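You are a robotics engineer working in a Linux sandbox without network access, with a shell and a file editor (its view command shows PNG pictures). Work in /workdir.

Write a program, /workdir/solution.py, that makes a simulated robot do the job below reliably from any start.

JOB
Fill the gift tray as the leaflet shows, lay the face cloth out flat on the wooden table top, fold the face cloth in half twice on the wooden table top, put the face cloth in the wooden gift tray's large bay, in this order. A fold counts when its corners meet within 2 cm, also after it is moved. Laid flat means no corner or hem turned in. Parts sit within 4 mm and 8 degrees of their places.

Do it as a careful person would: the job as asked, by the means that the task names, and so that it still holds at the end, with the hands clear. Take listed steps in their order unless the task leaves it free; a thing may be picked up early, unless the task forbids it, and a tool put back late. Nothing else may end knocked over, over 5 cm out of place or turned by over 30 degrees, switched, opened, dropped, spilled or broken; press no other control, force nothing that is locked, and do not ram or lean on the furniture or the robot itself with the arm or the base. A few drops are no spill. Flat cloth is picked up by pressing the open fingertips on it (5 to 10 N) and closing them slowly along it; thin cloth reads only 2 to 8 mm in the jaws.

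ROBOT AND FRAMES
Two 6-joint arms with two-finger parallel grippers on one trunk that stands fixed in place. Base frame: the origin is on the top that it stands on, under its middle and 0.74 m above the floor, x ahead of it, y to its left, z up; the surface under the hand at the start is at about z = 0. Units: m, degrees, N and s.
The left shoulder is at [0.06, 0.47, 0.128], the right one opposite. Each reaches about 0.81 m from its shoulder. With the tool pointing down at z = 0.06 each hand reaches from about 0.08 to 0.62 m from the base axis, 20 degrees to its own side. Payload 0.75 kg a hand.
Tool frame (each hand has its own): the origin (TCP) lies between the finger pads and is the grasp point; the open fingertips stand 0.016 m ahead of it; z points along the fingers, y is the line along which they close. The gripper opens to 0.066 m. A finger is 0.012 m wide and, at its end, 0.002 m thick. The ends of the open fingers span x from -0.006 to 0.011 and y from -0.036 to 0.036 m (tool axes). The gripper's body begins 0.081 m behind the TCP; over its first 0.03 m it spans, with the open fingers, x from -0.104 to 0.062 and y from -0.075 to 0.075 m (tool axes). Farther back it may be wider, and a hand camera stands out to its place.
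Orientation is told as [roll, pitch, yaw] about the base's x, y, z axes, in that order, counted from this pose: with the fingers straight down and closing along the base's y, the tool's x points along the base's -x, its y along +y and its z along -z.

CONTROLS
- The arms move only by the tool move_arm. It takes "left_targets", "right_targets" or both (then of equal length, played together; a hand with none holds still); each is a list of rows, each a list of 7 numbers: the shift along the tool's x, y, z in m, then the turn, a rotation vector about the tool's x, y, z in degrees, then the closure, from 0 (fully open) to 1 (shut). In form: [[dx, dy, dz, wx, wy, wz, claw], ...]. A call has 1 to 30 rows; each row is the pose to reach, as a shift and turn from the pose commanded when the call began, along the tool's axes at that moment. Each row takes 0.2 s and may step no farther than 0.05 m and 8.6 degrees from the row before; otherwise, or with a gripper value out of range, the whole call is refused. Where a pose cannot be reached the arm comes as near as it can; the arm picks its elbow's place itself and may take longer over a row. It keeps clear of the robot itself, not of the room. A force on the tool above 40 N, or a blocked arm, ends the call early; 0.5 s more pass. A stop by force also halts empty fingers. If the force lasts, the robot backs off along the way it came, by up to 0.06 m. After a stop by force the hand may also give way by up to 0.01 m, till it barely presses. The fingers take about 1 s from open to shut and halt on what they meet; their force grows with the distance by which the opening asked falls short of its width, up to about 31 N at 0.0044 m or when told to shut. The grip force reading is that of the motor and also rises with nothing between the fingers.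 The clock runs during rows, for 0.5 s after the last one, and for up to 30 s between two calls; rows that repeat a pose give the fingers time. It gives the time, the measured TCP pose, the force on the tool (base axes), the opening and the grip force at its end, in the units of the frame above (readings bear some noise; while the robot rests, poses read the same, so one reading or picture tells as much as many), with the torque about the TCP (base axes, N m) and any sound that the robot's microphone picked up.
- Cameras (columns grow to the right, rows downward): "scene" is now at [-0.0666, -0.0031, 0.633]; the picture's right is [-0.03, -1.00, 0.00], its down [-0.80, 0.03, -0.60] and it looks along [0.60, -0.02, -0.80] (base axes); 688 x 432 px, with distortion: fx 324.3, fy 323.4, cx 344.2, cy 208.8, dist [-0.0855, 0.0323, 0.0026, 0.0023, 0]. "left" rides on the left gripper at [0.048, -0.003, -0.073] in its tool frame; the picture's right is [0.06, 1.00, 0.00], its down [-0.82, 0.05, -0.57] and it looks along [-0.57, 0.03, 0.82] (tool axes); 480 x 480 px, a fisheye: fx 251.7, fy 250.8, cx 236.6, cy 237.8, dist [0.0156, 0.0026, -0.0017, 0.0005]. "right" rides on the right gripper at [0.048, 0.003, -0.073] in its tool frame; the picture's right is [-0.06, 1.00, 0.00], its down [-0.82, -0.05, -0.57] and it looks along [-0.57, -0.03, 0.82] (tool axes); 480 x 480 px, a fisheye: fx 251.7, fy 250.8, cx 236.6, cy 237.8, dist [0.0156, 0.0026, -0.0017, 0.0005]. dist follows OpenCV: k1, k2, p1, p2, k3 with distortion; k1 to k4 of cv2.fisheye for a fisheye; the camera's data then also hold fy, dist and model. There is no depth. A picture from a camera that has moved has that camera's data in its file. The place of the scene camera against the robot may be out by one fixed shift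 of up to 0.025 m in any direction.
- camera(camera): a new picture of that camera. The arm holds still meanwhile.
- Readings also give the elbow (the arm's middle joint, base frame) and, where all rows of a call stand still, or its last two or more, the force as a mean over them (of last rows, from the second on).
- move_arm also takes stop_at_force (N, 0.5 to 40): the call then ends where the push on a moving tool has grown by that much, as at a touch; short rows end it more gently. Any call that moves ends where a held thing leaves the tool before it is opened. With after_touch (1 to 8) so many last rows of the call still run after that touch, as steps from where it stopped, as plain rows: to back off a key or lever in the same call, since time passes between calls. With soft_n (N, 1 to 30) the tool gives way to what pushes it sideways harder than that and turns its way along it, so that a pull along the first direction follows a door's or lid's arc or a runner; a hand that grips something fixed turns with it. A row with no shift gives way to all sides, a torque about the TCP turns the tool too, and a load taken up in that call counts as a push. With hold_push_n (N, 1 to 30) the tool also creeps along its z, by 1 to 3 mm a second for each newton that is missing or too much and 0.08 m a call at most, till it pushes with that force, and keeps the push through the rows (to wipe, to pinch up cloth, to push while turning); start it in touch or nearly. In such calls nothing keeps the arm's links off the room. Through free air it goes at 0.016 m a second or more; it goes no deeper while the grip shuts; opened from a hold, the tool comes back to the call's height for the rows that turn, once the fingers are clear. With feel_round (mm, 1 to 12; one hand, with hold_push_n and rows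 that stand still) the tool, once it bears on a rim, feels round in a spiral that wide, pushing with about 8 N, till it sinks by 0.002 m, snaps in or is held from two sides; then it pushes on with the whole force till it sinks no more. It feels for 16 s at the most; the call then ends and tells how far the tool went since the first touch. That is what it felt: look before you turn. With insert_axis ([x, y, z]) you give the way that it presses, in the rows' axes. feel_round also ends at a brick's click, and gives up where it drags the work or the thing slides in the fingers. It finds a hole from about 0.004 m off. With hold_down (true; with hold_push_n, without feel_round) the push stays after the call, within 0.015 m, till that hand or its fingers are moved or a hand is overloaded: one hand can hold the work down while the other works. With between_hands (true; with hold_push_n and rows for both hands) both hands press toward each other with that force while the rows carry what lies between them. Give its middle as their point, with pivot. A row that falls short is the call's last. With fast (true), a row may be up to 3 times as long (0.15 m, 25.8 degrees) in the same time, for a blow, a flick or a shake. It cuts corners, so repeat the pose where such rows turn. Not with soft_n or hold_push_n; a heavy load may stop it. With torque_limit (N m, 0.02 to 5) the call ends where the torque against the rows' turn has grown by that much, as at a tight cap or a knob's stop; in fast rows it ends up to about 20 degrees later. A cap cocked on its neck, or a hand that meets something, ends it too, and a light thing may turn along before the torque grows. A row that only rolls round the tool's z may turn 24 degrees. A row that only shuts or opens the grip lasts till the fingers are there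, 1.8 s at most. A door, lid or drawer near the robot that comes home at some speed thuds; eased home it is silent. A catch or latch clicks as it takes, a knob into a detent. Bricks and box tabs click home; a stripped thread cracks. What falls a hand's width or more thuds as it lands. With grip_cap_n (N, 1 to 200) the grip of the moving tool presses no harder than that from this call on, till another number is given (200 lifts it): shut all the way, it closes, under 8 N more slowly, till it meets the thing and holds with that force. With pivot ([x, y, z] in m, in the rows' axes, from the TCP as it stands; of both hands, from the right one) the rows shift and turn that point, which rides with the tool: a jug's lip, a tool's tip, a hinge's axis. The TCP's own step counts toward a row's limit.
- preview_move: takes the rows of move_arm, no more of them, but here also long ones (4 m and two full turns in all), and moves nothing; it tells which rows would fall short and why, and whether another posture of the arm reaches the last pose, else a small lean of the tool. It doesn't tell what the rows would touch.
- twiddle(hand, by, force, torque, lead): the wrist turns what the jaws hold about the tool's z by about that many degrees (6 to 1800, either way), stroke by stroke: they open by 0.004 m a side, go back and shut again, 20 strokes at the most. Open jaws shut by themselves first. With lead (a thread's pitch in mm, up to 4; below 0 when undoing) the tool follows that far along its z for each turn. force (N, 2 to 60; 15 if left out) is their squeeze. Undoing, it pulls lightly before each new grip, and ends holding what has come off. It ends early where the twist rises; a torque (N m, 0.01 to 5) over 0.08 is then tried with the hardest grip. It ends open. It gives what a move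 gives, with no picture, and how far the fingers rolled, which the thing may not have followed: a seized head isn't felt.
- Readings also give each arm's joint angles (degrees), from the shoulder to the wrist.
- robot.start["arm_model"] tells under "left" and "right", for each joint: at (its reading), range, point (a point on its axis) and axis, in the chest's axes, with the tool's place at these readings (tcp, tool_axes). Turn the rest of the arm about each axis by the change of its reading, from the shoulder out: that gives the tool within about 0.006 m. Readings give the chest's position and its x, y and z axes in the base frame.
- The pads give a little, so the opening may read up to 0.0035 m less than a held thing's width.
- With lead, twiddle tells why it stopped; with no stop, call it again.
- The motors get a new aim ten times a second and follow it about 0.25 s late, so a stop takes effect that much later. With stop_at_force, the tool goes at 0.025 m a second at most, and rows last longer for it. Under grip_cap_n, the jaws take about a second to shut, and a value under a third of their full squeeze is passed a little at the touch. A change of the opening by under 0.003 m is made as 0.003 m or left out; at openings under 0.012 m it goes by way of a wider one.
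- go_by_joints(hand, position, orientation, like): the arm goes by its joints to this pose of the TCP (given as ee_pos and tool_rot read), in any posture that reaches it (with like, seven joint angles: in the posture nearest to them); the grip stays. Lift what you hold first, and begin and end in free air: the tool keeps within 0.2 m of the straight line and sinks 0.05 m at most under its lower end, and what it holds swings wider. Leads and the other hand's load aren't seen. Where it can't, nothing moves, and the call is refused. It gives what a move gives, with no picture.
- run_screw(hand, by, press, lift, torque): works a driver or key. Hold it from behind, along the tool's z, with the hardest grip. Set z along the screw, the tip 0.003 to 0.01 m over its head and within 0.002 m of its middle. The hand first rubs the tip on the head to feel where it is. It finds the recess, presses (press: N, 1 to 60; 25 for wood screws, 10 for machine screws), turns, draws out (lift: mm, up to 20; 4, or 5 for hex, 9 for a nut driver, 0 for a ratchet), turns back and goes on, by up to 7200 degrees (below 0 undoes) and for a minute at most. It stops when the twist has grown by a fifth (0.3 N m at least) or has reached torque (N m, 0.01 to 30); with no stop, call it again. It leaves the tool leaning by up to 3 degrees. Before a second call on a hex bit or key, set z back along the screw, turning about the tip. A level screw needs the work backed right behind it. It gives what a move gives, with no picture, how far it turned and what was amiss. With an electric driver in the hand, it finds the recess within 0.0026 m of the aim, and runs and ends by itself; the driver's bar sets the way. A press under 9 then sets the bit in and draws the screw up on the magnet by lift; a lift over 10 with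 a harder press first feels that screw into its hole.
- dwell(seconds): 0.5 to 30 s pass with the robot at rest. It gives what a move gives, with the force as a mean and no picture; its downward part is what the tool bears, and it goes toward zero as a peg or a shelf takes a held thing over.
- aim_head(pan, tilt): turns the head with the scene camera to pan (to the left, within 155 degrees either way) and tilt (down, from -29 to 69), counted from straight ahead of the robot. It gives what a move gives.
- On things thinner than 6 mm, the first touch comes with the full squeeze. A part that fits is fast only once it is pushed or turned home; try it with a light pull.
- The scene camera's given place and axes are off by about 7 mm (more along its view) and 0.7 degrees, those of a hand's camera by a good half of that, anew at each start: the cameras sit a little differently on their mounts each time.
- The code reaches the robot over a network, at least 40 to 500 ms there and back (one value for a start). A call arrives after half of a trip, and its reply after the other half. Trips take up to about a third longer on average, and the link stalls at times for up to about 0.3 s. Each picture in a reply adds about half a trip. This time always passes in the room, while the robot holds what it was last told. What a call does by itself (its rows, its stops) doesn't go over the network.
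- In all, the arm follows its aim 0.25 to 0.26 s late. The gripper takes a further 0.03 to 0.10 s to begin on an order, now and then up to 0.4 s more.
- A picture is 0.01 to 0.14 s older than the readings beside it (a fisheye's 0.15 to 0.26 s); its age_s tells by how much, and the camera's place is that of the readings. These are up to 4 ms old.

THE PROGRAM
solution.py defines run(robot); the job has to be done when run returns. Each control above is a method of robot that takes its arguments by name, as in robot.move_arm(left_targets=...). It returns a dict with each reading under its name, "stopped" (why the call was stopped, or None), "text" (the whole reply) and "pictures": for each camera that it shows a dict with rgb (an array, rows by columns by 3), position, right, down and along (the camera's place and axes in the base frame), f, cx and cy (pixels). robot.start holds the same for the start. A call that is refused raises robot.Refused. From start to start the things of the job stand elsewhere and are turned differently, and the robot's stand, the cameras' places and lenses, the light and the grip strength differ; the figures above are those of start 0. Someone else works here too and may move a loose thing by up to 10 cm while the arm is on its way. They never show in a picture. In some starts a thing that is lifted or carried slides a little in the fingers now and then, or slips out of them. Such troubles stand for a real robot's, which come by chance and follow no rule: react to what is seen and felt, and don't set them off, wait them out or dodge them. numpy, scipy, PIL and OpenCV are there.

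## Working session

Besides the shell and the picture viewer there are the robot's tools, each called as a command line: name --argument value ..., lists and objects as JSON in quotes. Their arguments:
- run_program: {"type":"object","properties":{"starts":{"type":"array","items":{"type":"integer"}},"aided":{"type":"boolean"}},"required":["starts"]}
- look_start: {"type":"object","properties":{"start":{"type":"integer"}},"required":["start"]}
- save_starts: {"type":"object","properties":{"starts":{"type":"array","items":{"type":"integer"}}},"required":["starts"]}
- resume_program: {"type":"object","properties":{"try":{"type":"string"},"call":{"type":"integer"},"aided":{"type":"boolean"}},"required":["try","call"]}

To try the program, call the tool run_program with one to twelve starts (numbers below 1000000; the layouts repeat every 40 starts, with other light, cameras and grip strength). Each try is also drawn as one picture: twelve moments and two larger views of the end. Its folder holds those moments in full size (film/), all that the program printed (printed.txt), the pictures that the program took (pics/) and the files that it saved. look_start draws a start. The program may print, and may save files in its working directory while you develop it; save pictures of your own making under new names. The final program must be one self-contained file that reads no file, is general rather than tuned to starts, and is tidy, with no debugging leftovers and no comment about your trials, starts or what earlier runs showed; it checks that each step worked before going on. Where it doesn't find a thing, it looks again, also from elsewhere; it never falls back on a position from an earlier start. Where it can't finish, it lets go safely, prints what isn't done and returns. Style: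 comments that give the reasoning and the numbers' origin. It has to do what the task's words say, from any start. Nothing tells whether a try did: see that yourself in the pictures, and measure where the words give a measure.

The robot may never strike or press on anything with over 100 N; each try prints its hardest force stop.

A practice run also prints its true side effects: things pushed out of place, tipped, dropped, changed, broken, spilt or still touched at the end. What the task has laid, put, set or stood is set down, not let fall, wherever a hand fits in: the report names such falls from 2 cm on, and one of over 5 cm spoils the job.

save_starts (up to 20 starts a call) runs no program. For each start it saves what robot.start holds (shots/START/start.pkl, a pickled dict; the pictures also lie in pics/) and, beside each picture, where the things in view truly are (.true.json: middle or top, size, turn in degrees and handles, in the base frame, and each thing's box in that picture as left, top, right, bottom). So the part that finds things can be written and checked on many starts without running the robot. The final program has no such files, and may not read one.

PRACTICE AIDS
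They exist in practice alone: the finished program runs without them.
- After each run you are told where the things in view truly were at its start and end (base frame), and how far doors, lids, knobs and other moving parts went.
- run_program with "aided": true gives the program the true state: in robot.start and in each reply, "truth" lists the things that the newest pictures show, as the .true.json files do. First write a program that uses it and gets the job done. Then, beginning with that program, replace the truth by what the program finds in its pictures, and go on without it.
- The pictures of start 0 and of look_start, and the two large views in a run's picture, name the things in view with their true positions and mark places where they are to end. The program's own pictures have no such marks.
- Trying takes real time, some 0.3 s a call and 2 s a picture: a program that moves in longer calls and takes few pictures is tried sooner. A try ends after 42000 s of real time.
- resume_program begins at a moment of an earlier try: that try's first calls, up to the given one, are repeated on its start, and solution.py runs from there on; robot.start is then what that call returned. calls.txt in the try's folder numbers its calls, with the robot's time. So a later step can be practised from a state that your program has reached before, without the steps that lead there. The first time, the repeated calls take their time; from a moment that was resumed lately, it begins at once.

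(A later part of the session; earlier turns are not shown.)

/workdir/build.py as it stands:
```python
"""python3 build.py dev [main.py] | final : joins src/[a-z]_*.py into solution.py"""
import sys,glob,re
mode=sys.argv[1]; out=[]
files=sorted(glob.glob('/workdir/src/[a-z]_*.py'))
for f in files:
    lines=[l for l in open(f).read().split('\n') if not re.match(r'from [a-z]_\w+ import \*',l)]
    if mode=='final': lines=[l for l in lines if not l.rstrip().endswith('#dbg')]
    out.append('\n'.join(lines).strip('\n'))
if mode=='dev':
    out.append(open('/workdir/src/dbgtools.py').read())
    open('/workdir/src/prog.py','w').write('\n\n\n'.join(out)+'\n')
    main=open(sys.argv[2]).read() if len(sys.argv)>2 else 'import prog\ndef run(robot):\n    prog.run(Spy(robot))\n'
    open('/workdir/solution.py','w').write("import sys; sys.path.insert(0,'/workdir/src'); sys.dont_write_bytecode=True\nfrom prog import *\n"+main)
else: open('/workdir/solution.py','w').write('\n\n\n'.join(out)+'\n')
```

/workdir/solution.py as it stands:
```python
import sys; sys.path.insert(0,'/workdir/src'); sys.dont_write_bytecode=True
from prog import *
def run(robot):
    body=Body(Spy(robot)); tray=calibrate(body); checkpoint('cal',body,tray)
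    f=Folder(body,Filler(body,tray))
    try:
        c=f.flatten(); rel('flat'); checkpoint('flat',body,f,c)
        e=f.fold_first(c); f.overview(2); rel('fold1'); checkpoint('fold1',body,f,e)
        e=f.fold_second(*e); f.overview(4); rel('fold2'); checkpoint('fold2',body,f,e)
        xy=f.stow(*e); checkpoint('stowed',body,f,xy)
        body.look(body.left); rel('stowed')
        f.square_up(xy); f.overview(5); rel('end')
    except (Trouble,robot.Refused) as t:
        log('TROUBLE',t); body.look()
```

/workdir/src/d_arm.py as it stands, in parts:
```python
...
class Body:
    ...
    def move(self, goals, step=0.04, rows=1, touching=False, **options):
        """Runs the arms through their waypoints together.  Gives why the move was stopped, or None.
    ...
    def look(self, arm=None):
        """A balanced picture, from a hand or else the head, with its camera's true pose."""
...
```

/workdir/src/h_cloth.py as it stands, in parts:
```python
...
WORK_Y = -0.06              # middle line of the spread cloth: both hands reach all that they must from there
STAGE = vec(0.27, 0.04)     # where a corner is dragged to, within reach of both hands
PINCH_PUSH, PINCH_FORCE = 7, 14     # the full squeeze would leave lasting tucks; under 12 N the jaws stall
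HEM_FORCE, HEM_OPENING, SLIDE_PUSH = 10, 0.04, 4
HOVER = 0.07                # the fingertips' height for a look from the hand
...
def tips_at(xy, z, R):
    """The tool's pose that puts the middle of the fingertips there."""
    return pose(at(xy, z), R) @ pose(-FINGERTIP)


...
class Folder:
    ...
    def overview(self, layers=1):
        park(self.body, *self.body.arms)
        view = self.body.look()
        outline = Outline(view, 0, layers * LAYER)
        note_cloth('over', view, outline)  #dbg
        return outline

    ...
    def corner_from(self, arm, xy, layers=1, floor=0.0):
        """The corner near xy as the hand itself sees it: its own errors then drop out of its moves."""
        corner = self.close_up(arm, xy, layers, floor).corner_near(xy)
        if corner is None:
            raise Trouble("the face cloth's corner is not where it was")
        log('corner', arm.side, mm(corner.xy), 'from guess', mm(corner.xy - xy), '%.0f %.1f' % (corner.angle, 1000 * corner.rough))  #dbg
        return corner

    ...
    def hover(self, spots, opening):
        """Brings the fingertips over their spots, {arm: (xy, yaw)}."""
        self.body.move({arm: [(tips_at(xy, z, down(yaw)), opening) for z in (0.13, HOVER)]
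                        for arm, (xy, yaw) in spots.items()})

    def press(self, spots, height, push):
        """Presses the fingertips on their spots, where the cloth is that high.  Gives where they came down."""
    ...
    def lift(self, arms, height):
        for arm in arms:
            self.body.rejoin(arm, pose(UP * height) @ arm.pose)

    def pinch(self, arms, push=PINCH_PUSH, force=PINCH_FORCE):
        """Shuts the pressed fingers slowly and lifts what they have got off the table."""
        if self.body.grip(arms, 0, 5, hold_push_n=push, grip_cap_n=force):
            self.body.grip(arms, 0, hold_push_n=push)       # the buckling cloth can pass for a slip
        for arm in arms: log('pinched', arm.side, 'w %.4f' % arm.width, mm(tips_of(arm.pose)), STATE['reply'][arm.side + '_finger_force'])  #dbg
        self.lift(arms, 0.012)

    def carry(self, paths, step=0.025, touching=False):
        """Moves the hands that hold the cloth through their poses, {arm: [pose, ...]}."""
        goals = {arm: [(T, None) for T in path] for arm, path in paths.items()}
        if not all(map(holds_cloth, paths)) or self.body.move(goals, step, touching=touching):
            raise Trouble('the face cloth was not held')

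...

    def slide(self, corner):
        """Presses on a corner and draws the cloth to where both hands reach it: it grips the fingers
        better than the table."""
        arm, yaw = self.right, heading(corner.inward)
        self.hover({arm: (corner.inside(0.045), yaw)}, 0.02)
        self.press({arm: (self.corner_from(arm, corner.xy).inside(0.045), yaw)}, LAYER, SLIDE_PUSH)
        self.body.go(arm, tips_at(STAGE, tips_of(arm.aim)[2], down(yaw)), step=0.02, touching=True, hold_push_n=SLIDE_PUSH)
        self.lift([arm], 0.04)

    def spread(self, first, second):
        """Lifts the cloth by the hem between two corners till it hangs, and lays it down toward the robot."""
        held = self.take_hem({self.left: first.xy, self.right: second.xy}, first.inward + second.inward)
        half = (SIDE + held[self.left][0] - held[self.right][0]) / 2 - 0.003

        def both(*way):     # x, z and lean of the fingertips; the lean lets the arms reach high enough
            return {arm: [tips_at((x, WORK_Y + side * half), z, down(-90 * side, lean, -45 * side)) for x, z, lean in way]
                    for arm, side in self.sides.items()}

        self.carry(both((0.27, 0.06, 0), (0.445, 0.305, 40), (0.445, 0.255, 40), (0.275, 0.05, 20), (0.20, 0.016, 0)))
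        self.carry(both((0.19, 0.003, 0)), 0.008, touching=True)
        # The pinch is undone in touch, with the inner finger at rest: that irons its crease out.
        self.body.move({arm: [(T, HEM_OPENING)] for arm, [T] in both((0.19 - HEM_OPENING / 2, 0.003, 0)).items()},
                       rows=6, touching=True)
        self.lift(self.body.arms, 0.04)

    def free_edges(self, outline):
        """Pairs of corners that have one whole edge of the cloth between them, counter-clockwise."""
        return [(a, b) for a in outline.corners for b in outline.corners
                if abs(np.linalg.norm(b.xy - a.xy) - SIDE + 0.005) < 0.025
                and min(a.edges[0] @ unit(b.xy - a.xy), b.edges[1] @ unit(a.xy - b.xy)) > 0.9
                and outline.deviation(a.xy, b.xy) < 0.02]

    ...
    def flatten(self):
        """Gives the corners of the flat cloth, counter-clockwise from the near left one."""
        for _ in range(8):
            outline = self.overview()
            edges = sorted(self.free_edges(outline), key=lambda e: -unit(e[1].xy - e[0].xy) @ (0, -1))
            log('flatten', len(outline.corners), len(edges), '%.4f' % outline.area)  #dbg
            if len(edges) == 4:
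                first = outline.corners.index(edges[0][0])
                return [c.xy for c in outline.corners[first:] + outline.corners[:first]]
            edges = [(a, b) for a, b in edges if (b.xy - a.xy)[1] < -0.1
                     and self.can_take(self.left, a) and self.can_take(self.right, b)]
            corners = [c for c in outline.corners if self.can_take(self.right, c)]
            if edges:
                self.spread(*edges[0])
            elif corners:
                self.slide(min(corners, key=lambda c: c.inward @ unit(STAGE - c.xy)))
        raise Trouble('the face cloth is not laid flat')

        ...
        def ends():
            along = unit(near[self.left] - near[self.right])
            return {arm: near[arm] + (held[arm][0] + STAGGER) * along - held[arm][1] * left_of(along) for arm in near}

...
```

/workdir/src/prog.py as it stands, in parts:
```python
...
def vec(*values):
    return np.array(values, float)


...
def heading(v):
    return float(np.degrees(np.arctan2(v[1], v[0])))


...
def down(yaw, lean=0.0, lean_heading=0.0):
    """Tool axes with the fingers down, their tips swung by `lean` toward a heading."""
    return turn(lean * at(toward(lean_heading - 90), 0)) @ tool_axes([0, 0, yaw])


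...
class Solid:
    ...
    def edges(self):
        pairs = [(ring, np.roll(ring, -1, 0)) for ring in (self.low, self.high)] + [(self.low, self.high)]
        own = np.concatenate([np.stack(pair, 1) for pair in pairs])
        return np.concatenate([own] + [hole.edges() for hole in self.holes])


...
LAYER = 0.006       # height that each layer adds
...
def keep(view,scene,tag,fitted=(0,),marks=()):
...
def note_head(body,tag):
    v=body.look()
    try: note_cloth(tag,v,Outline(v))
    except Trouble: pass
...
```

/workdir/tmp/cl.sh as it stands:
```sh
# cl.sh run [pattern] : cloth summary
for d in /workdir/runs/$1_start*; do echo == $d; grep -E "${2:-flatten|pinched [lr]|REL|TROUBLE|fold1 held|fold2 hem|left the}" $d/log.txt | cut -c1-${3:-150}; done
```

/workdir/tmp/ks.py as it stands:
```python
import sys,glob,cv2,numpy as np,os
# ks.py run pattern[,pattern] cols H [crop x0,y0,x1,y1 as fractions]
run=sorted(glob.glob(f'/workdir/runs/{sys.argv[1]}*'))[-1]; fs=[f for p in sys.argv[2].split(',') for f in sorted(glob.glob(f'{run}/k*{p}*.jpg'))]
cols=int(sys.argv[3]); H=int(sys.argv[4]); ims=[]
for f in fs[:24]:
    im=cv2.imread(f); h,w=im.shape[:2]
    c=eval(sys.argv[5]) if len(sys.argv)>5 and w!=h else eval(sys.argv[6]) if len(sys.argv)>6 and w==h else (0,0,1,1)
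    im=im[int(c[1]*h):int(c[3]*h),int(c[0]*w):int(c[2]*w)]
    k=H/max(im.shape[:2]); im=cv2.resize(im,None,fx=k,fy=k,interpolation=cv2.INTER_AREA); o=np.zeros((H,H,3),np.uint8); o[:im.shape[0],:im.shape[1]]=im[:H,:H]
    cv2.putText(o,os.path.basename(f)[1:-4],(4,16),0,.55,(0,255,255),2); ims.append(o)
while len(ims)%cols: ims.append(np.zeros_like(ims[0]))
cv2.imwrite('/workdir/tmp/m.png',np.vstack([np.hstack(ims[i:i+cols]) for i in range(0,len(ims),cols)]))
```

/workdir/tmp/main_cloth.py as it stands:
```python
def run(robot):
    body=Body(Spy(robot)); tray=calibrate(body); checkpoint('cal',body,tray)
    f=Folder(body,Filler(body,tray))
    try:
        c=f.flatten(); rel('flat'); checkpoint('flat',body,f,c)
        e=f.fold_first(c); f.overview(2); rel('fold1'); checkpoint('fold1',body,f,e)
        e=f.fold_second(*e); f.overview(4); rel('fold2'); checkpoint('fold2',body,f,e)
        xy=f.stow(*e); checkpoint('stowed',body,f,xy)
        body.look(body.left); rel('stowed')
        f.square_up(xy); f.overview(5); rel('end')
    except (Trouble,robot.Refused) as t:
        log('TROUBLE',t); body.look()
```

run_program --starts '[0,33,36]' --aided true

```text
start 0: the program ran to its end; ended at 208 s after 150 calls; force stops 0; side effects: none; picture: runs/033_start0/film.png
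truly, at the start (base frame, m): wooden gift tray middle [0.31, 0.455, 0.018], turned -90.0 degrees; slatted soap dish middle [0.486, 0.535, 0.024], turned -90.0 degrees; blossom bath soap middle [0.486, 0.445, 0.021], turned -90.0 degrees; hand balm tin middle [0.479, 0.377, 0.025], turned -112.0 degrees; face cloth middle [0.468, -0.38, 0.007], its own corners [[0.454, -0.43, 0.008], [0.617, -0.527, 0.024], [0.384, -0.352, 0.008], [0.354, -0.215, 0.003]], 63% lying open; wooden table top top [0.346, 0.12, 0.0], turned -90.0 degrees; wooden gift tray's large bay top [0.31, 0.502, 0.006], turned -90.0 degrees; gift board middle [0.486, 0.45, 0.004], turned -90.0 degrees; bath gift leaflet middle [0.636, 0.55, 0.133], turned -90.0 degrees; microwave door middle [0.346, -0.804, 0.311], turned to 0.0 degrees (shut 0.0, open 100.0)
truly, at the end (base frame, m): wooden gift tray middle [0.31, 0.455, 0.018], turned -90.0 degrees; slatted soap dish middle [0.486, 0.535, 0.024], turned -90.0 degrees; blossom bath soap middle [0.486, 0.445, 0.021], turned -90.0 degrees; hand balm tin middle [0.479, 0.377, 0.025], turned -112.0 degrees; face cloth middle [0.349, -0.103, 0.007], its own corners [[0.33, -0.152, 0.008], [0.484, -0.264, 0.024], [0.27, -0.066, 0.008], [0.245, 0.071, 0.003]], 62% lying open; wooden table top top [0.346, 0.12, 0.0], turned -90.0 degrees; wooden gift tray's large bay top [0.31, 0.502, 0.006], turned -90.0 degrees; gift board middle [0.486, 0.45, 0.004], turned -90.0 degrees; bath gift leaflet middle [0.636, 0.55, 0.133], turned -90.0 degrees
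truly, parts that move: microwave door turns from 0 (shut) to 100 (open) degrees: 0 at the start, 0 to 0 on the way, 0 at the end; top left sink unit drawer slides from 0 (shut) to 475 (open) mm: 0 at the start, 0 to 0 on the way, 0 at the end

start 33: the program ran to its end; ended at 210 s after 138 calls; force stops 0; side effects: none; picture: runs/033_start33/film.png
truly, at the start (base frame, m): wooden gift tray middle [0.316, 0.34, 0.018], turned -90.0 degrees; slatted soap dish middle [0.486, 0.435, 0.024], turned -90.0 degrees; blossom bath soap middle [0.476, 0.332, 0.021], turned 104.0 degrees; hand balm tin middle [0.468, 0.232, 0.025], turned -146.0 degrees; face cloth middle [0.409, -0.477, 0.007], its own corners [[0.414, -0.529, 0.008], [0.6, -0.563, 0.024], [0.32, -0.48, 0.008], [0.244, -0.362, 0.003]], 62% lying open; wooden table top top [0.346, 0.02, 0.0], turned -90.0 degrees; wooden gift tray's large bay top [0.316, 0.387, 0.006], turned -90.0 degrees; gift board middle [0.486, 0.35, 0.004], turned -90.0 degrees
truly, at the end (base frame, m): wooden gift tray middle [0.316, 0.34, 0.018], turned -90.0 degrees; slatted soap dish middle [0.486, 0.435, 0.024], turned -90.0 degrees; blossom bath soap middle [0.476, 0.332, 0.021], turned 104.0 degrees; hand balm tin middle [0.468, 0.232, 0.025], turned -146.0 degrees; face cloth middle [0.326, -0.108, 0.007], its own corners [[0.298, -0.154, 0.008], [0.437, -0.286, 0.024], [0.253, -0.06, 0.009], [0.244, 0.075, 0.003]], 61% lying open; wooden table top top [0.346, 0.02, 0.0], turned -90.0 degrees; wooden gift tray's large bay top [0.316, 0.387, 0.006], turned -90.0 degrees; gift board middle [0.486, 0.35, 0.004], turned -90.0 degrees; bath gift leaflet middle [0.636, 0.45, 0.133], turned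 -90.0 degrees
truly, parts that move: microwave door turns from 0 (shut) to 100 (open) degrees: 0 at the start, 0 to 0 on the way, 0 at the end

start 36: the program ran to its end; ended at 228 s after 149 calls; force stops 0; side effects: none; picture: runs/033_start36/film.png
truly, at the start (base frame, m): wooden gift tray middle [0.316, 0.44, 0.018], turned -90.0 degrees; slatted soap dish middle [0.486, 0.535, 0.024], turned -90.0 degrees; blossom bath soap middle [0.486, 0.445, 0.021], turned -90.0 degrees; hand balm tin middle [0.471, 0.298, 0.022], turned -163.0 degrees; face cloth middle [0.444, -0.357, 0.007], its own corners [[0.415, -0.4, 0.008], [0.537, -0.544, 0.024], [0.374, -0.302, 0.008], [0.391, -0.163, 0.003]], 62% lying open; wooden table top top [0.346, 0.12, 0.0], turned -90.0 degrees; wooden gift tray's large bay top [0.316, 0.487, 0.006], turned -90.0 degrees; gift board middle [0.486, 0.45, 0.004], turned -90.0 degrees; bath gift leaflet middle [0.636, 0.55, 0.133], turned -90.0 degrees
truly, at the end (base frame, m): wooden gift tray middle [0.316, 0.44, 0.018], turned -90.0 degrees; slatted soap dish middle [0.486, 0.535, 0.024], turned -90.0 degrees; blossom bath soap middle [0.486, 0.445, 0.021], turned -90.0 degrees; hand balm tin middle [0.471, 0.298, 0.022], turned -163.0 degrees; face cloth middle [0.331, -0.114, 0.007], its own corners [[0.304, -0.16, 0.008], [0.44, -0.293, 0.024], [0.257, -0.066, 0.008], [0.256, 0.074, 0.003]], 62% lying open; wooden table top top [0.346, 0.12, 0.0], turned -90.0 degrees; wooden gift tray's large bay top [0.316, 0.487, 0.006], turned -90.0 degrees; gift board middle [0.486, 0.45, 0.004], turned -90.0 degrees; bath gift leaflet middle [0.636, 0.55, 0.133], turned -90.0 degrees
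truly, parts that move: microwave door turns from 0 (shut) to 100 (open) degrees: 0 at the start, 0 to 0 on the way, 0 at the end; top left sink unit drawer slides from 0 (shut) to 475 (open) mm: 0 at the start, 0 to 0 on the way, 0 at the end
```

```bash
cd /workdir; sh tmp/cl.sh 033 "flatten|landed|pinched [lr]|REL|TROUBLE|fold1 held|fold2 hem|left the"
```

```text
== /workdir/runs/033_start0
 39  53.8 flatten 1 0 0.0524
 45  62.5 landed right [0.1 0.1 5.9] [2.8, 2.9, 6.2]
 50  72.3 flatten 1 0 0.0529
 58  84.1 landed right [-0.2 1.8 5.1] [1.1, 1.2, 7.2]
 63  91.0 flatten 1 0 0.0529
 73 104.5 landed right [1.5 3.0 5.2] [-0.4, -1.9, 8.2]
 78 111.4 flatten 1 0 0.0529
 87 124.0 landed right [-0.1 4.0 5.0] [-1.4, -3.0, 8.3]
 92 130.8 flatten 1 0 0.0529
102 144.4 landed right [0.2 1.8 5.2] [-0.4, -0.6, 8.9]
107 151.3 flatten 1 0 0.0530
117 164.8 landed right [0.8 2.5 4.8] [2.6, 4.4, 11.1]
122 171.6 flatten 1 0 0.0529
132 185.2 landed right [-0.1 4.0 5.3] [0.8, 0.4, 7.1]
137 192.1 flatten 1 0 0.0530
147 205.7 landed right [3.1 2.9 4.9] [1.5, 5.0, 10.5]
149 207.6 TROUBLE the face cloth is not laid flat
== /workdir/runs/033_start33
 39  58.3 flatten 1 0 0.0528
 45  66.9 landed right [0.3 0.8 5.5] [0.4, 0.9, 7.9]
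 50  78.2 flatten 1 0 0.0528
 58  90.8 landed right [1.1 0.7 5.4] [-4.6, -12.8, 6.4]
 63  97.9 flatten 1 0 0.0528
 69 108.5 landed right [0.8 0.4 5.5] [0.0, 1.0, 7.4]
 74 115.5 flatten 1 0 0.0530
 83 128.9 landed right [1.0 4.6 4.9] [1.8, 6.3, 10.9]
 88 136.0 flatten 1 0 0.0530
 96 148.4 landed right [1.7 3.9 5.1] [2.9, 6.2, 9.8]
101 155.5 flatten 1 0 0.0530
109 167.9 landed right [-0.1 1.4 5.2] [-0.2, 0.7, 6.9]
114 175.1 flatten 1 0 0.0530
124 189.3 landed right [1.2 2.9 5.4] [0.4, 0.3, 8.5]
129 196.5 flatten 1 0 0.0531
135 207.1 landed right [1.0 0.1 5.7] [-1.0, -1.7, 6.7]
137 209.1 TROUBLE the face cloth is not laid flat
== /workdir/runs/033_start36
 39  61.1 flatten 1 0 0.0531
 48  74.2 landed right [1.3 1.3 5.8] [-0.1, -0.4, 8.8]
 53  84.1 flatten 1 0 0.0527
 61  97.0 landed right [0.1 1.5 5.6] [0.9, 0.8, 6.4]
 66 104.3 flatten 1 0 0.0528
 76 119.3 landed right [2.3 2.0 5.5] [0.7, 0.3, 10.3]
 81 126.6 flatten 1 0 0.0530
 89 139.5 landed right [-0.0 1.4 5.3] [0.2, -0.2, 7.1]
 94 146.8 flatten 1 0 0.0529
104 161.9 landed right [1.2 4.5 5.2] [-0.2, 2.1, 8.8]
109 169.2 flatten 1 0 0.0529
118 183.2 landed right [1.1 0.2 5.4] [-4.4, -8.5, 6.0]
123 190.5 flatten 1 0 0.0529
131 203.4 landed right [1.3 1.6 5.5] [0.8, 1.4, 7.0]
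136 210.7 flatten 1 0 0.0529
146 225.6 landed right [2.7 1.4 5.2] [0.0, -0.6, 10.7]
148 227.7 TROUBLE the face cloth is not laid flat
```

```bash
cd /workdir; grep "see over" runs/033_start33/log.txt | sed 's/.*true//' | python3 -c "
import sys,numpy as np
for l in sys.stdin:
    C=np.array(eval(l[:l.rindex(']')+1])); print([int(np.linalg.norm(C[i]-C[j])) for i in range(4) for j in range(i)],C[:,2])
"; sed -n '/ 39 /,/ 50 /p' runs/033_start33/log.txt | cut -c1-150; python3 tmp/ks.py 033_start33 039_over,050_over,129_over 3 500
```

```text
[189, 106, 292, 238, 409, 140] [ 8 24  8  3]
[192, 104, 291, 232, 407, 132] [ 8 24  9  3]
[192, 104, 291, 233, 408, 133] [ 8 24  9  3]
[192, 104, 291, 235, 409, 135] [ 8 24  9  3]
[192, 104, 291, 235, 409, 135] [ 8 24  9  3]
[192, 104, 291, 234, 409, 134] [ 8 24  9  3]
[192, 104, 291, 235, 409, 135] [ 8 24  9  3]
[192, 104, 291, 235, 409, 135] [ 8 24  9  3]
 39  58.3   see over area 0.0528 c3[2.3 -1.8] | true [[414, -529, 8], [600, -563, 24], [320, -480, 8], [244, -362, 3]] 0.62
 39  58.3 flatten 1 0 0.0528
 40  60.9    r 7 aim [289.1 -385.4 86.0] err [-0.1 -1.0 0.5](0.1 0.2 -0.5) w 0.0195 
 42  62.2   see right area 0.0087 c3[0.8 -0.1] | true [[414, -529, 8], [600, -563, 24], [320, -480, 8], [244, -362, 3]] 0.62
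 42  62.2 corner right [244.8 -362.1] from guess [-1.4 1.7] 88 0.4
 43  63.8    r 2 aim [287.9 -383.3 36.0] err [0.6 0.5 1.4](-0.1 -0.1 0.3) w 0.0195 
 44  65.2    r 3 aim [287.9 -383.3 20.0] err [0.6 0.8 1.1](0.2 -0.2 -0.2) w 0.0195 
 45  66.9 landed right [0.3 0.8 5.5] [0.4, 0.9, 7.9]
 46  72.1    r 22 aim [272.7 38.7 20.0] err [3.6 -2.5 1.3](-0.0 -0.5 0.2) w 0.0195 
 47  73.1    r rejoin aim [276.3 36.1 61.3] err [-4.6 -0.2 -16.3](-1.4 0.8 0.1) w 0.0195 
 48  77.3    r 17 aim [330.0 -520.0 260.0] err [0.2 0.0 -4.1](-0.1 0.1 0.2) w 0.0195 
 49  78.2    r rejoin aim [330.0 -520.0 260.0] err [0.1 0.3 0.7](0.0 0.0 0.0) w 0.0195 
 50  78.2   see over area 0.0528 c3[1.0 0.7] | true [[298, -154, 8], [437, -286, 24], [253, -60, 9], [243, 72, 3]] 0.61
```

View /workdir/tmp/m.png

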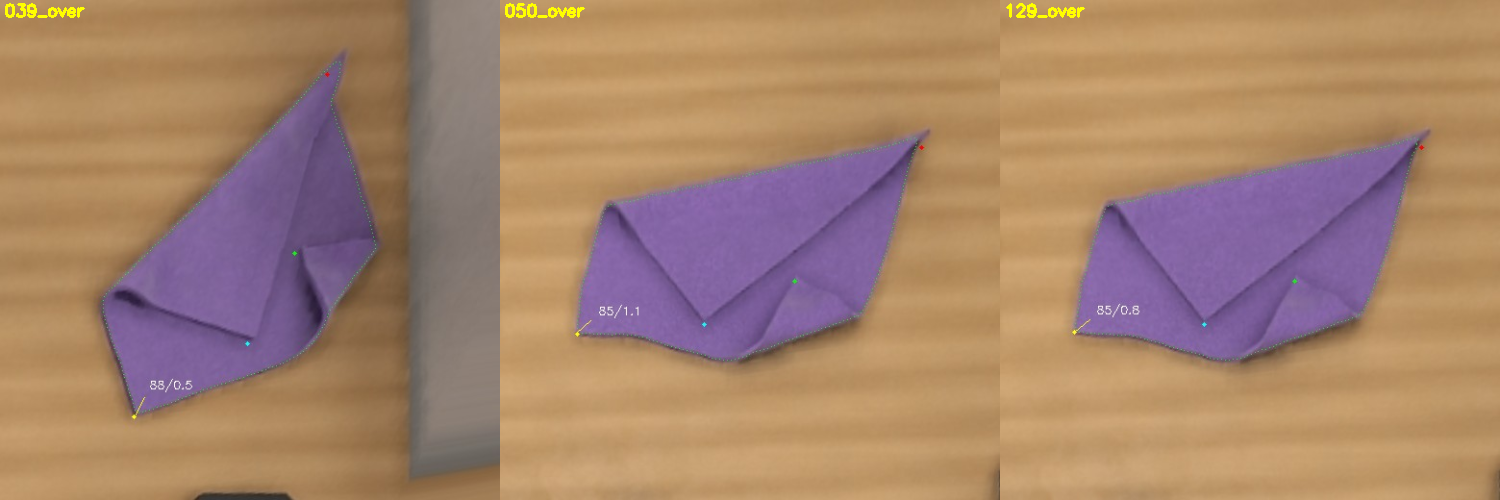

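```bash
cd /workdir
python3 - <<'E'
s=open('src/h_cloth.py').read()
a=s.index("    def slide(self, corner):"); b=s.index("    def spread(")
s=s[:a]+'''    def set_down(self, ends):
        """Lays pinched hems on the table, {arm: (xy, yaw, toward the cloth)}, and undoes the pinch
        in touch with the inner finger at rest: that irons its crease out."""
        self.carry({arm: [tips_at(xy, 0.003, down(yaw))] for arm, (xy, yaw, _) in ends.items()}, 0.008, touching=True)
        self.body.move({arm: [(tips_at(xy - across * HEM_OPENING / 2, 0.003, down(yaw)), HEM_OPENING)]
                        for arm, (xy, yaw, across) in ends.items()}, rows=6, touching=True)
        self.lift(ends, 0.04)

    def drag(self, corner):
        """Draws the cloth by a corner to where both hands reach it."""
        arm, yaw = self.right, heading(corner.edges[1])
        self.hover({arm: (corner.xy + (0.014, 0.022) @ np.array(corner.edges), yaw)}, HEM_OPENING)
        corner = self.corner_from(arm, corner.xy)
        start = self.press({arm: (corner.xy + (0.014, 0.022) @ np.array(corner.edges), yaw)}, LAYER, PINCH_PUSH)[arm]
        self.pinch([arm], force=HEM_FORCE)
        self.carry({arm: [tips_at(xy, z, down(yaw)) for xy, z in ((start, 0.03), (STAGE, 0.03), (STAGE, 0.016))]}, 0.03)
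        self.set_down({arm: (STAGE, yaw, corner.edges[0])})

'''+s[b:]
a=s.index("        self.carry(both((0.19, 0.003, 0))"); b=s.index("    def free_edges")
s=s[:a]+'''        self.set_down({arm: (vec(0.19, WORK_Y + side * half), -90 * side, vec(1, 0)) for arm, side in self.sides.items()})

'''+s[b:]
s=s.replace("self.slide(min","self.drag(min").replace("for _ in range(8):\n            outline = self.overview()","for _ in range(3):\n            outline = self.overview()")
s=s.replace("HEM_FORCE, HEM_OPENING, SLIDE_PUSH = 10, 0.04, 4","HEM_FORCE, HEM_OPENING = 10, 0.04")
open('src/h_cloth.py','w').write(s)
E
python3 build.py dev tmp/main_cloth.py && python3 -c "import solution"
```

```text
(no output)
```

run_program --starts '[0,33,36]' --aided true

```text
start 0: the program ran to its end; ended at 82 s after 57 calls; force stops 0; side effects: none; picture: runs/034_start0/film.png
truly, at the start (base frame, m): wooden gift tray middle [0.31, 0.455, 0.018], turned -90.0 degrees; slatted soap dish middle [0.486, 0.535, 0.024], turned -90.0 degrees; blossom bath soap middle [0.486, 0.445, 0.021], turned -90.0 degrees; hand balm tin middle [0.479, 0.377, 0.025], turned -112.0 degrees; face cloth middle [0.468, -0.38, 0.007], its own corners [[0.454, -0.43, 0.008], [0.617, -0.527, 0.024], [0.384, -0.352, 0.008], [0.354, -0.215, 0.003]], 63% lying open; wooden table top top [0.346, 0.12, 0.0], turned -90.0 degrees; wooden gift tray's large bay top [0.31, 0.502, 0.006], turned -90.0 degrees; gift board middle [0.486, 0.45, 0.004], turned -90.0 degrees; bath gift leaflet middle [0.636, 0.55, 0.133], turned -90.0 degrees; microwave door middle [0.346, -0.804, 0.311], turned to 0.0 degrees (shut 0.0, open 100.0)
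truly, at the end (base frame, m): wooden gift tray middle [0.31, 0.455, 0.018], turned -90.0 degrees; slatted soap dish middle [0.486, 0.535, 0.024], turned -90.0 degrees; blossom bath soap middle [0.486, 0.445, 0.021], turned -90.0 degrees; hand balm tin middle [0.479, 0.377, 0.025], turned -112.0 degrees; face cloth middle [0.342, -0.109, 0.007], its own corners [[0.316, -0.158, 0.008], [0.469, -0.276, 0.024], [0.264, -0.068, 0.008], [0.251, 0.071, 0.003]], 62% lying open; wooden table top top [0.346, 0.12, 0.0], turned -90.0 degrees; wooden gift tray's large bay top [0.31, 0.502, 0.006], turned -90.0 degrees; microwave door middle [0.346, -0.804, 0.311], turned to 0.0 degrees (shut 0.0, open 100.0); gift board middle [0.486, 0.45, 0.004], turned -90.0 degrees; bath gift leaflet middle [0.636, 0.55, 0.133], turned -90.0 degrees; top left sink unit drawer middle [0.375, -0.891, 0.047], slid to 0.0 (shut 0.0, open 0.475)
truly, parts that move: microwave door turns from 0 (shut) to 100 (open) degrees: 0 at the start, 0 to 0 on the way, 0 at the end; top left sink unit drawer slides from 0 (shut) to 475 (open) mm: 0 at the start, 0 to 0 on the way, 0 at the end

start 33: the program ran to its end; ended at 86 s after 55 calls; force stops 0; side effects: none; picture: runs/034_start33/film.png
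truly, at the start (base frame, m): wooden gift tray middle [0.316, 0.34, 0.018], turned -90.0 degrees; slatted soap dish middle [0.486, 0.435, 0.024], turned -90.0 degrees; blossom bath soap middle [0.476, 0.332, 0.021], turned 104.0 degrees; hand balm tin middle [0.468, 0.232, 0.025], turned -146.0 degrees; face cloth middle [0.409, -0.477, 0.007], its own corners [[0.414, -0.529, 0.008], [0.6, -0.563, 0.024], [0.32, -0.48, 0.008], [0.244, -0.362, 0.003]], 62% lying open; wooden table top top [0.346, 0.02, 0.0], turned -90.0 degrees; wooden gift tray's large bay top [0.316, 0.387, 0.006], turned -90.0 degrees; gift board middle [0.486, 0.35, 0.004], turned -90.0 degrees
truly, at the end (base frame, m): wooden gift tray middle [0.316, 0.34, 0.018], turned -90.0 degrees; slatted soap dish middle [0.486, 0.435, 0.024], turned -90.0 degrees; blossom bath soap middle [0.476, 0.332, 0.021], turned 104.0 degrees; hand balm tin middle [0.468, 0.232, 0.025], turned -146.0 degrees; face cloth middle [0.303, -0.119, 0.007], its own corners [[0.266, -0.159, 0.008], [0.385, -0.312, 0.024], [0.238, -0.059, 0.008], [0.253, 0.075, 0.003]], 61% lying open; wooden table top top [0.346, 0.02, 0.0], turned -90.0 degrees; wooden gift tray's large bay top [0.316, 0.387, 0.006], turned -90.0 degrees; bath gift leaflet middle [0.636, 0.45, 0.133], turned -90.0 degrees; gift board middle [0.486, 0.35, 0.004], turned -90.0 degrees; microwave door middle [0.346, -0.904, 0.311], turned to 0.0 degrees (shut 0.0, open 100.0)
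truly, parts that move: microwave door turns from 0 (shut) to 100 (open) degrees: 0 at the start, 0 to 0 on the way, 0 at the end

start 36: the program ran to its end; ended at 94 s after 58 calls; force stops 0; side effects: none; picture: runs/034_start36/film.png
truly, at the start (base frame, m): wooden gift tray middle [0.316, 0.44, 0.018], turned -90.0 degrees; slatted soap dish middle [0.486, 0.535, 0.024], turned -90.0 degrees; blossom bath soap middle [0.486, 0.445, 0.021], turned -90.0 degrees; hand balm tin middle [0.471, 0.298, 0.022], turned -163.0 degrees; face cloth middle [0.444, -0.357, 0.007], its own corners [[0.415, -0.4, 0.008], [0.537, -0.544, 0.024], [0.374, -0.302, 0.008], [0.391, -0.163, 0.003]], 62% lying open; wooden table top top [0.346, 0.12, 0.0], turned -90.0 degrees; wooden gift tray's large bay top [0.316, 0.487, 0.006], turned -90.0 degrees; gift board middle [0.486, 0.45, 0.004], turned -90.0 degrees; bath gift leaflet middle [0.636, 0.55, 0.133], turned -90.0 degrees
truly, at the end (base frame, m): wooden gift tray middle [0.316, 0.44, 0.018], turned -90.0 degrees; slatted soap dish middle [0.486, 0.535, 0.024], turned -90.0 degrees; blossom bath soap middle [0.486, 0.445, 0.021], turned -90.0 degrees; hand balm tin middle [0.471, 0.298, 0.022], turned -163.0 degrees; face cloth middle [0.343, -0.111, 0.007], its own corners [[0.316, -0.159, 0.008], [0.466, -0.281, 0.024], [0.266, -0.068, 0.008], [0.257, 0.071, 0.003]], 62% lying open; wooden table top top [0.346, 0.12, 0.0], turned -90.0 degrees; wooden gift tray's large bay top [0.316, 0.487, 0.006], turned -90.0 degrees; microwave door middle [0.346, -0.804, 0.311], turned to 0.0 degrees (shut 0.0, open 100.0); gift board middle [0.486, 0.45, 0.004], turned -90.0 degrees; bath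 gift leaflet middle [0.636, 0.55, 0.133], turned -90.0 degrees; top left sink unit drawer middle [0.375, -0.891, 0.047], slid to 0.0 (shut 0.0, open 0.475)
truly, parts that move: microwave door turns from 0 (shut) to 100 (open) degrees: 0 at the start, 0 to 0 on the way, 0 at the end; top left sink unit drawer slides from 0 (shut) to 475 (open) mm: 0 at the start, 0 to 0 on the way, 0 at the end
```

```bash
cd /workdir; sh tmp/cl.sh 034 "flatten|landed|pinched [lr]|REL|TROUBLE|fold1 held|fold2 hem|left the"
```

```text
== /workdir/runs/034_start0
 39  54.2 flatten 1 0 0.0525
 47  64.6 landed right [1.7 0.6 5.2] [1.4, 1.1, 10.5]
 48  68.5 pinched right w 0.0054 [381.4 -233.0 5.0] 10.5
 56  81.5 flatten 1 0 0.0527
 56  81.5 TROUBLE the right hand cannot reach [0.28 0.05 0.15]
== /workdir/runs/034_start33
 39  59.0 flatten 1 0 0.0528
 45  67.6 landed right [0.8 1.0 4.8] [-0.7, 1.4, 9.3]
 46  71.0 pinched right w 0.0053 [273.9 -369.0 5.0] 13.0
 54  85.2 flatten 1 0 0.0530
 54  85.2 TROUBLE the right hand cannot reach [0.28 0.05 0.15]
== /workdir/runs/034_start36
 39  61.2 flatten 1 0 0.0531
 48  74.1 landed right [2.3 1.7 5.3] [-3.5, -1.5, 11.9]
 49  78.8 pinched right w 0.0052 [409.6 -183.1 5.1] 10.6
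 57  92.5 flatten 1 0 0.0528
 57  92.5 TROUBLE the right hand cannot reach [0.27 0.05 0.15]
```

```bash
cd /workdir
python3 - <<'E'
s=open('src/h_cloth.py').read()
old="""        self.carry({arm: [tips_at(xy, z, down(yaw)) for xy, z in ((start, 0.03), (STAGE, 0.03), (STAGE, 0.016))]}, 0.03)
"""
new="""        self.carry({arm: [tips_at(start + 0.05 * corner.inward, 0.14, down(yaw)), tips_at(HANG, 0.38, down(yaw, 50, 30))]})
        note_head(self.body, 'hang'); keep(self.body.look(), [], 'hangpic')  #dbg
        self.carry({arm: [tips_at(HANG + u * (STAGE - HANG), z, down(yaw, lean, 50)) for u, z, lean in
                          ((0.1, 0.30, 45), (0.7, 0.08, 15), (1, 0.016, 0))]})
"""
assert old in s
s=s.replace(old,new).replace("STAGE = vec(0.27, 0.04) ","HANG = vec(0.46, -0.26)\nSTAGE = vec(0.25, 0.04) ")
s=s.replace("for z in (0.13, HOVER)]","for z in (0.10, HOVER)]")
open('src/h_cloth.py','w').write(s)
E
python3 build.py dev tmp/main_cloth.py && python3 -c "import solution"
```

```text
(no output)
```

run_program --starts '[0,33,36]' --aided true

```text
start 0: the program ran to its end; ended at 121 s after 79 calls; force stops 0; side effects: face cloth is still touched; picture: runs/035_start0/film.png
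truly, at the start (base frame, m): wooden gift tray middle [0.31, 0.455, 0.018], turned -90.0 degrees; slatted soap dish middle [0.486, 0.535, 0.024], turned -90.0 degrees; blossom bath soap middle [0.486, 0.445, 0.021], turned -90.0 degrees; hand balm tin middle [0.479, 0.377, 0.025], turned -112.0 degrees; face cloth middle [0.468, -0.38, 0.007], its own corners [[0.454, -0.43, 0.008], [0.617, -0.527, 0.024], [0.384, -0.352, 0.008], [0.354, -0.215, 0.003]], 63% lying open; wooden table top top [0.346, 0.12, 0.0], turned -90.0 degrees; wooden gift tray's large bay top [0.31, 0.502, 0.006], turned -90.0 degrees; gift board middle [0.486, 0.45, 0.004], turned -90.0 degrees; bath gift leaflet middle [0.636, 0.55, 0.133], turned -90.0 degrees; microwave door middle [0.346, -0.804, 0.311], turned to 0.0 degrees (shut 0.0, open 100.0)
truly, at the end (base frame, m): wooden gift tray middle [0.31, 0.455, 0.018], turned -90.0 degrees; slatted soap dish middle [0.486, 0.535, 0.024], turned -90.0 degrees; blossom bath soap middle [0.486, 0.445, 0.021], turned -90.0 degrees; hand balm tin middle [0.479, 0.377, 0.025], turned -112.0 degrees; face cloth middle [0.274, -0.092, 0.007], its own corners [[0.281, -0.186, 0.003], [0.348, -0.232, 0.013], [0.446, -0.022, 0.003], [0.165, 0.083, 0.003]], 71% lying open; wooden table top top [0.346, 0.12, 0.0], turned -90.0 degrees; wooden gift tray's large bay top [0.31, 0.502, 0.006], turned -90.0 degrees
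truly, parts that move: microwave door turns from 0 (shut) to 100 (open) degrees: 0 at the start, 0 to 0 on the way, 0 at the end; top left sink unit drawer slides from 0 (shut) to 475 (open) mm: 0 at the start, 0 to 0 on the way, 0 at the end

start 33: the program ran to its end; ended at 151 s after 92 calls; force stops 0; side effects: face cloth is still touched; picture: runs/035_start33/film.png
truly, at the start (base frame, m): wooden gift tray middle [0.316, 0.34, 0.018], turned -90.0 degrees; slatted soap dish middle [0.486, 0.435, 0.024], turned -90.0 degrees; blossom bath soap middle [0.476, 0.332, 0.021], turned 104.0 degrees; hand balm tin middle [0.468, 0.232, 0.025], turned -146.0 degrees; face cloth middle [0.409, -0.477, 0.007], its own corners [[0.414, -0.529, 0.008], [0.6, -0.563, 0.024], [0.32, -0.48, 0.008], [0.244, -0.362, 0.003]], 62% lying open; wooden table top top [0.346, 0.02, 0.0], turned -90.0 degrees; wooden gift tray's large bay top [0.316, 0.387, 0.006], turned -90.0 degrees; gift board middle [0.486, 0.35, 0.004], turned -90.0 degrees
truly, at the end (base frame, m): wooden gift tray middle [0.316, 0.34, 0.018], turned -90.0 degrees; slatted soap dish middle [0.486, 0.435, 0.024], turned -90.0 degrees; blossom bath soap middle [0.476, 0.332, 0.021], turned 104.0 degrees; hand balm tin middle [0.468, 0.232, 0.025], turned -146.0 degrees; face cloth middle [0.356, -0.117, 0.01], its own corners [[0.433, -0.292, 0.005], [0.442, -0.112, 0.049], [0.256, 0.069, 0.021], [0.374, -0.121, 0.003]], 50% lying open; wooden table top top [0.346, 0.02, 0.0], turned -90.0 degrees; wooden gift tray's large bay top [0.316, 0.387, 0.006], turned -90.0 degrees; bath gift leaflet middle [0.636, 0.45, 0.133], turned -90.0 degrees; gift board middle [0.486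, 0.35, 0.004], turned -90.0 degrees
truly, parts that move: microwave door turns from 0 (shut) to 100 (open) degrees: 0 at the start, 0 to 0 on the way, 0 at the end

start 36: the program ran to its end; ended at 152 s after 86 calls; force stops 0; side effects: none; picture: runs/035_start36/film.png
truly, at the start (base frame, m): wooden gift tray middle [0.316, 0.44, 0.018], turned -90.0 degrees; slatted soap dish middle [0.486, 0.535, 0.024], turned -90.0 degrees; blossom bath soap middle [0.486, 0.445, 0.021], turned -90.0 degrees; hand balm tin middle [0.471, 0.298, 0.022], turned -163.0 degrees; face cloth middle [0.444, -0.357, 0.007], its own corners [[0.415, -0.4, 0.008], [0.537, -0.544, 0.024], [0.374, -0.302, 0.008], [0.391, -0.163, 0.003]], 62% lying open; wooden table top top [0.346, 0.12, 0.0], turned -90.0 degrees; wooden gift tray's large bay top [0.316, 0.487, 0.006], turned -90.0 degrees; gift board middle [0.486, 0.45, 0.004], turned -90.0 degrees; bath gift leaflet middle [0.636, 0.55, 0.133], turned -90.0 degrees
truly, at the end (base frame, m): wooden gift tray middle [0.316, 0.44, 0.018], turned -90.0 degrees; slatted soap dish middle [0.486, 0.535, 0.024], turned -90.0 degrees; blossom bath soap middle [0.486, 0.445, 0.021], turned -90.0 degrees; hand balm tin middle [0.471, 0.298, 0.022], turned -163.0 degrees; face cloth middle [0.312, -0.092, 0.014], its own corners [[0.359, -0.151, 0.024], [0.237, 0.067, 0.025], [0.318, -0.195, 0.021], [0.345, -0.196, 0.007]], 36% lying open; wooden table top top [0.346, 0.12, 0.0], turned -90.0 degrees; wooden gift tray's large bay top [0.316, 0.487, 0.006], turned -90.0 degrees; gift board middle [0.486, 0.45, 0.004], turned -90.0 degrees; bath gift leaflet middle [0.636, 0.55, 0.133], turned -90.0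 degrees
truly, parts that move: microwave door turns from 0 (shut) to 100 (open) degrees: 0 at the start, 0 to 0 on the way, 0 at the end; top left sink unit drawer slides from 0 (shut) to 475 (open) mm: 0 at the start, 0 to 0 on the way, 0 at the end
```

```bash
cd /workdir; sh tmp/cl.sh 035 "flatten|pinched [lr]|REL|TROUBLE|fold1 held|fold2 hem|left the"; cat > tmp/kk.py <<'E'
import sys,glob,cv2,numpy as np,os
# kk.py run pattern[,pattern] maxcols H : one row per start, pictures in time order
rows=[]; H=int(sys.argv[4]); n=int(sys.argv[3])
for run in sorted(glob.glob(f'/workdir/runs/{sys.argv[1]}*')):
    fs=sorted({f for p in sys.argv[2].split(',') for f in glob.glob(f'{run}/k*{p}.jpg')}); skip=int(sys.argv[5]) if len(sys.argv)>5 else 0; ims=[]
    for f in fs[skip:][:n]:
        im=cv2.imread(f); h,w=im.shape[:2]
        if w!=h: im=im[:int(h*.9),int(w*.3):int(w*.3+h*.9)]
        im=cv2.resize(im,(H,H),interpolation=cv2.INTER_AREA); cv2.putText(im,run.split('start')[-1]+' '+os.path.basename(f)[1:-4],(4,14),0,.45,(0,255,255),1); ims.append(im)
    rows.append(np.hstack(ims+[np.zeros((H,H,3),np.uint8)]*(n-len(ims))))
cv2.imwrite('/workdir/tmp/m.png',np.vstack(rows))
E
python3 tmp/kk.py 035 over,hangpic 6 280 1
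```

```text
== /workdir/runs/035_start0
 39  53.4 flatten 1 0 0.0524
 49  69.3 pinched right w 0.0051 [383.2 -229.9 5.4] 10.0
 60  89.2 flatten 3 1 0.0389
 70 106.2 pinched left w 0.0048 [249.7 43.6 2.7] 10.5
 70 106.2 pinched right w 0.0070 [303.6 -195.5 7.4] 10.1
 77 120.6 TROUBLE it found no way there; nothing moved
== /workdir/runs/035_start33
 39  58.4 flatten 1 0 0.0528
 46  70.9 pinched right w 0.0050 [273.4 -368.9 5.0] 11.6
 57  91.8 flatten 3 0 0.0484
 68 109.7 pinched right w 0.0043 [452.6 -52.5 3.5] 29.1
 79 130.7 flatten 2 0 0.0429
 90 148.9 pinched right w 0.0105 [432.5 -130.7 8.7] 10.1
 91 150.4 TROUBLE the right hand cannot reach [ 0.39 -0.15  0.16]
== /workdir/runs/035_start36
 39  60.2 flatten 1 0 0.0531
 49  76.9 pinched right w 0.0052 [410.3 -182.8 4.6] 11.0
 60  98.0 flatten 3 2 0.0572
 70 117.3 pinched right w 0.0052 [376.9 -282.5 4.6] 8.6
 81 140.7 flatten 1 0 0.0301
 85 150.5 TROUBLE the face cloth's corner is not where it was
```

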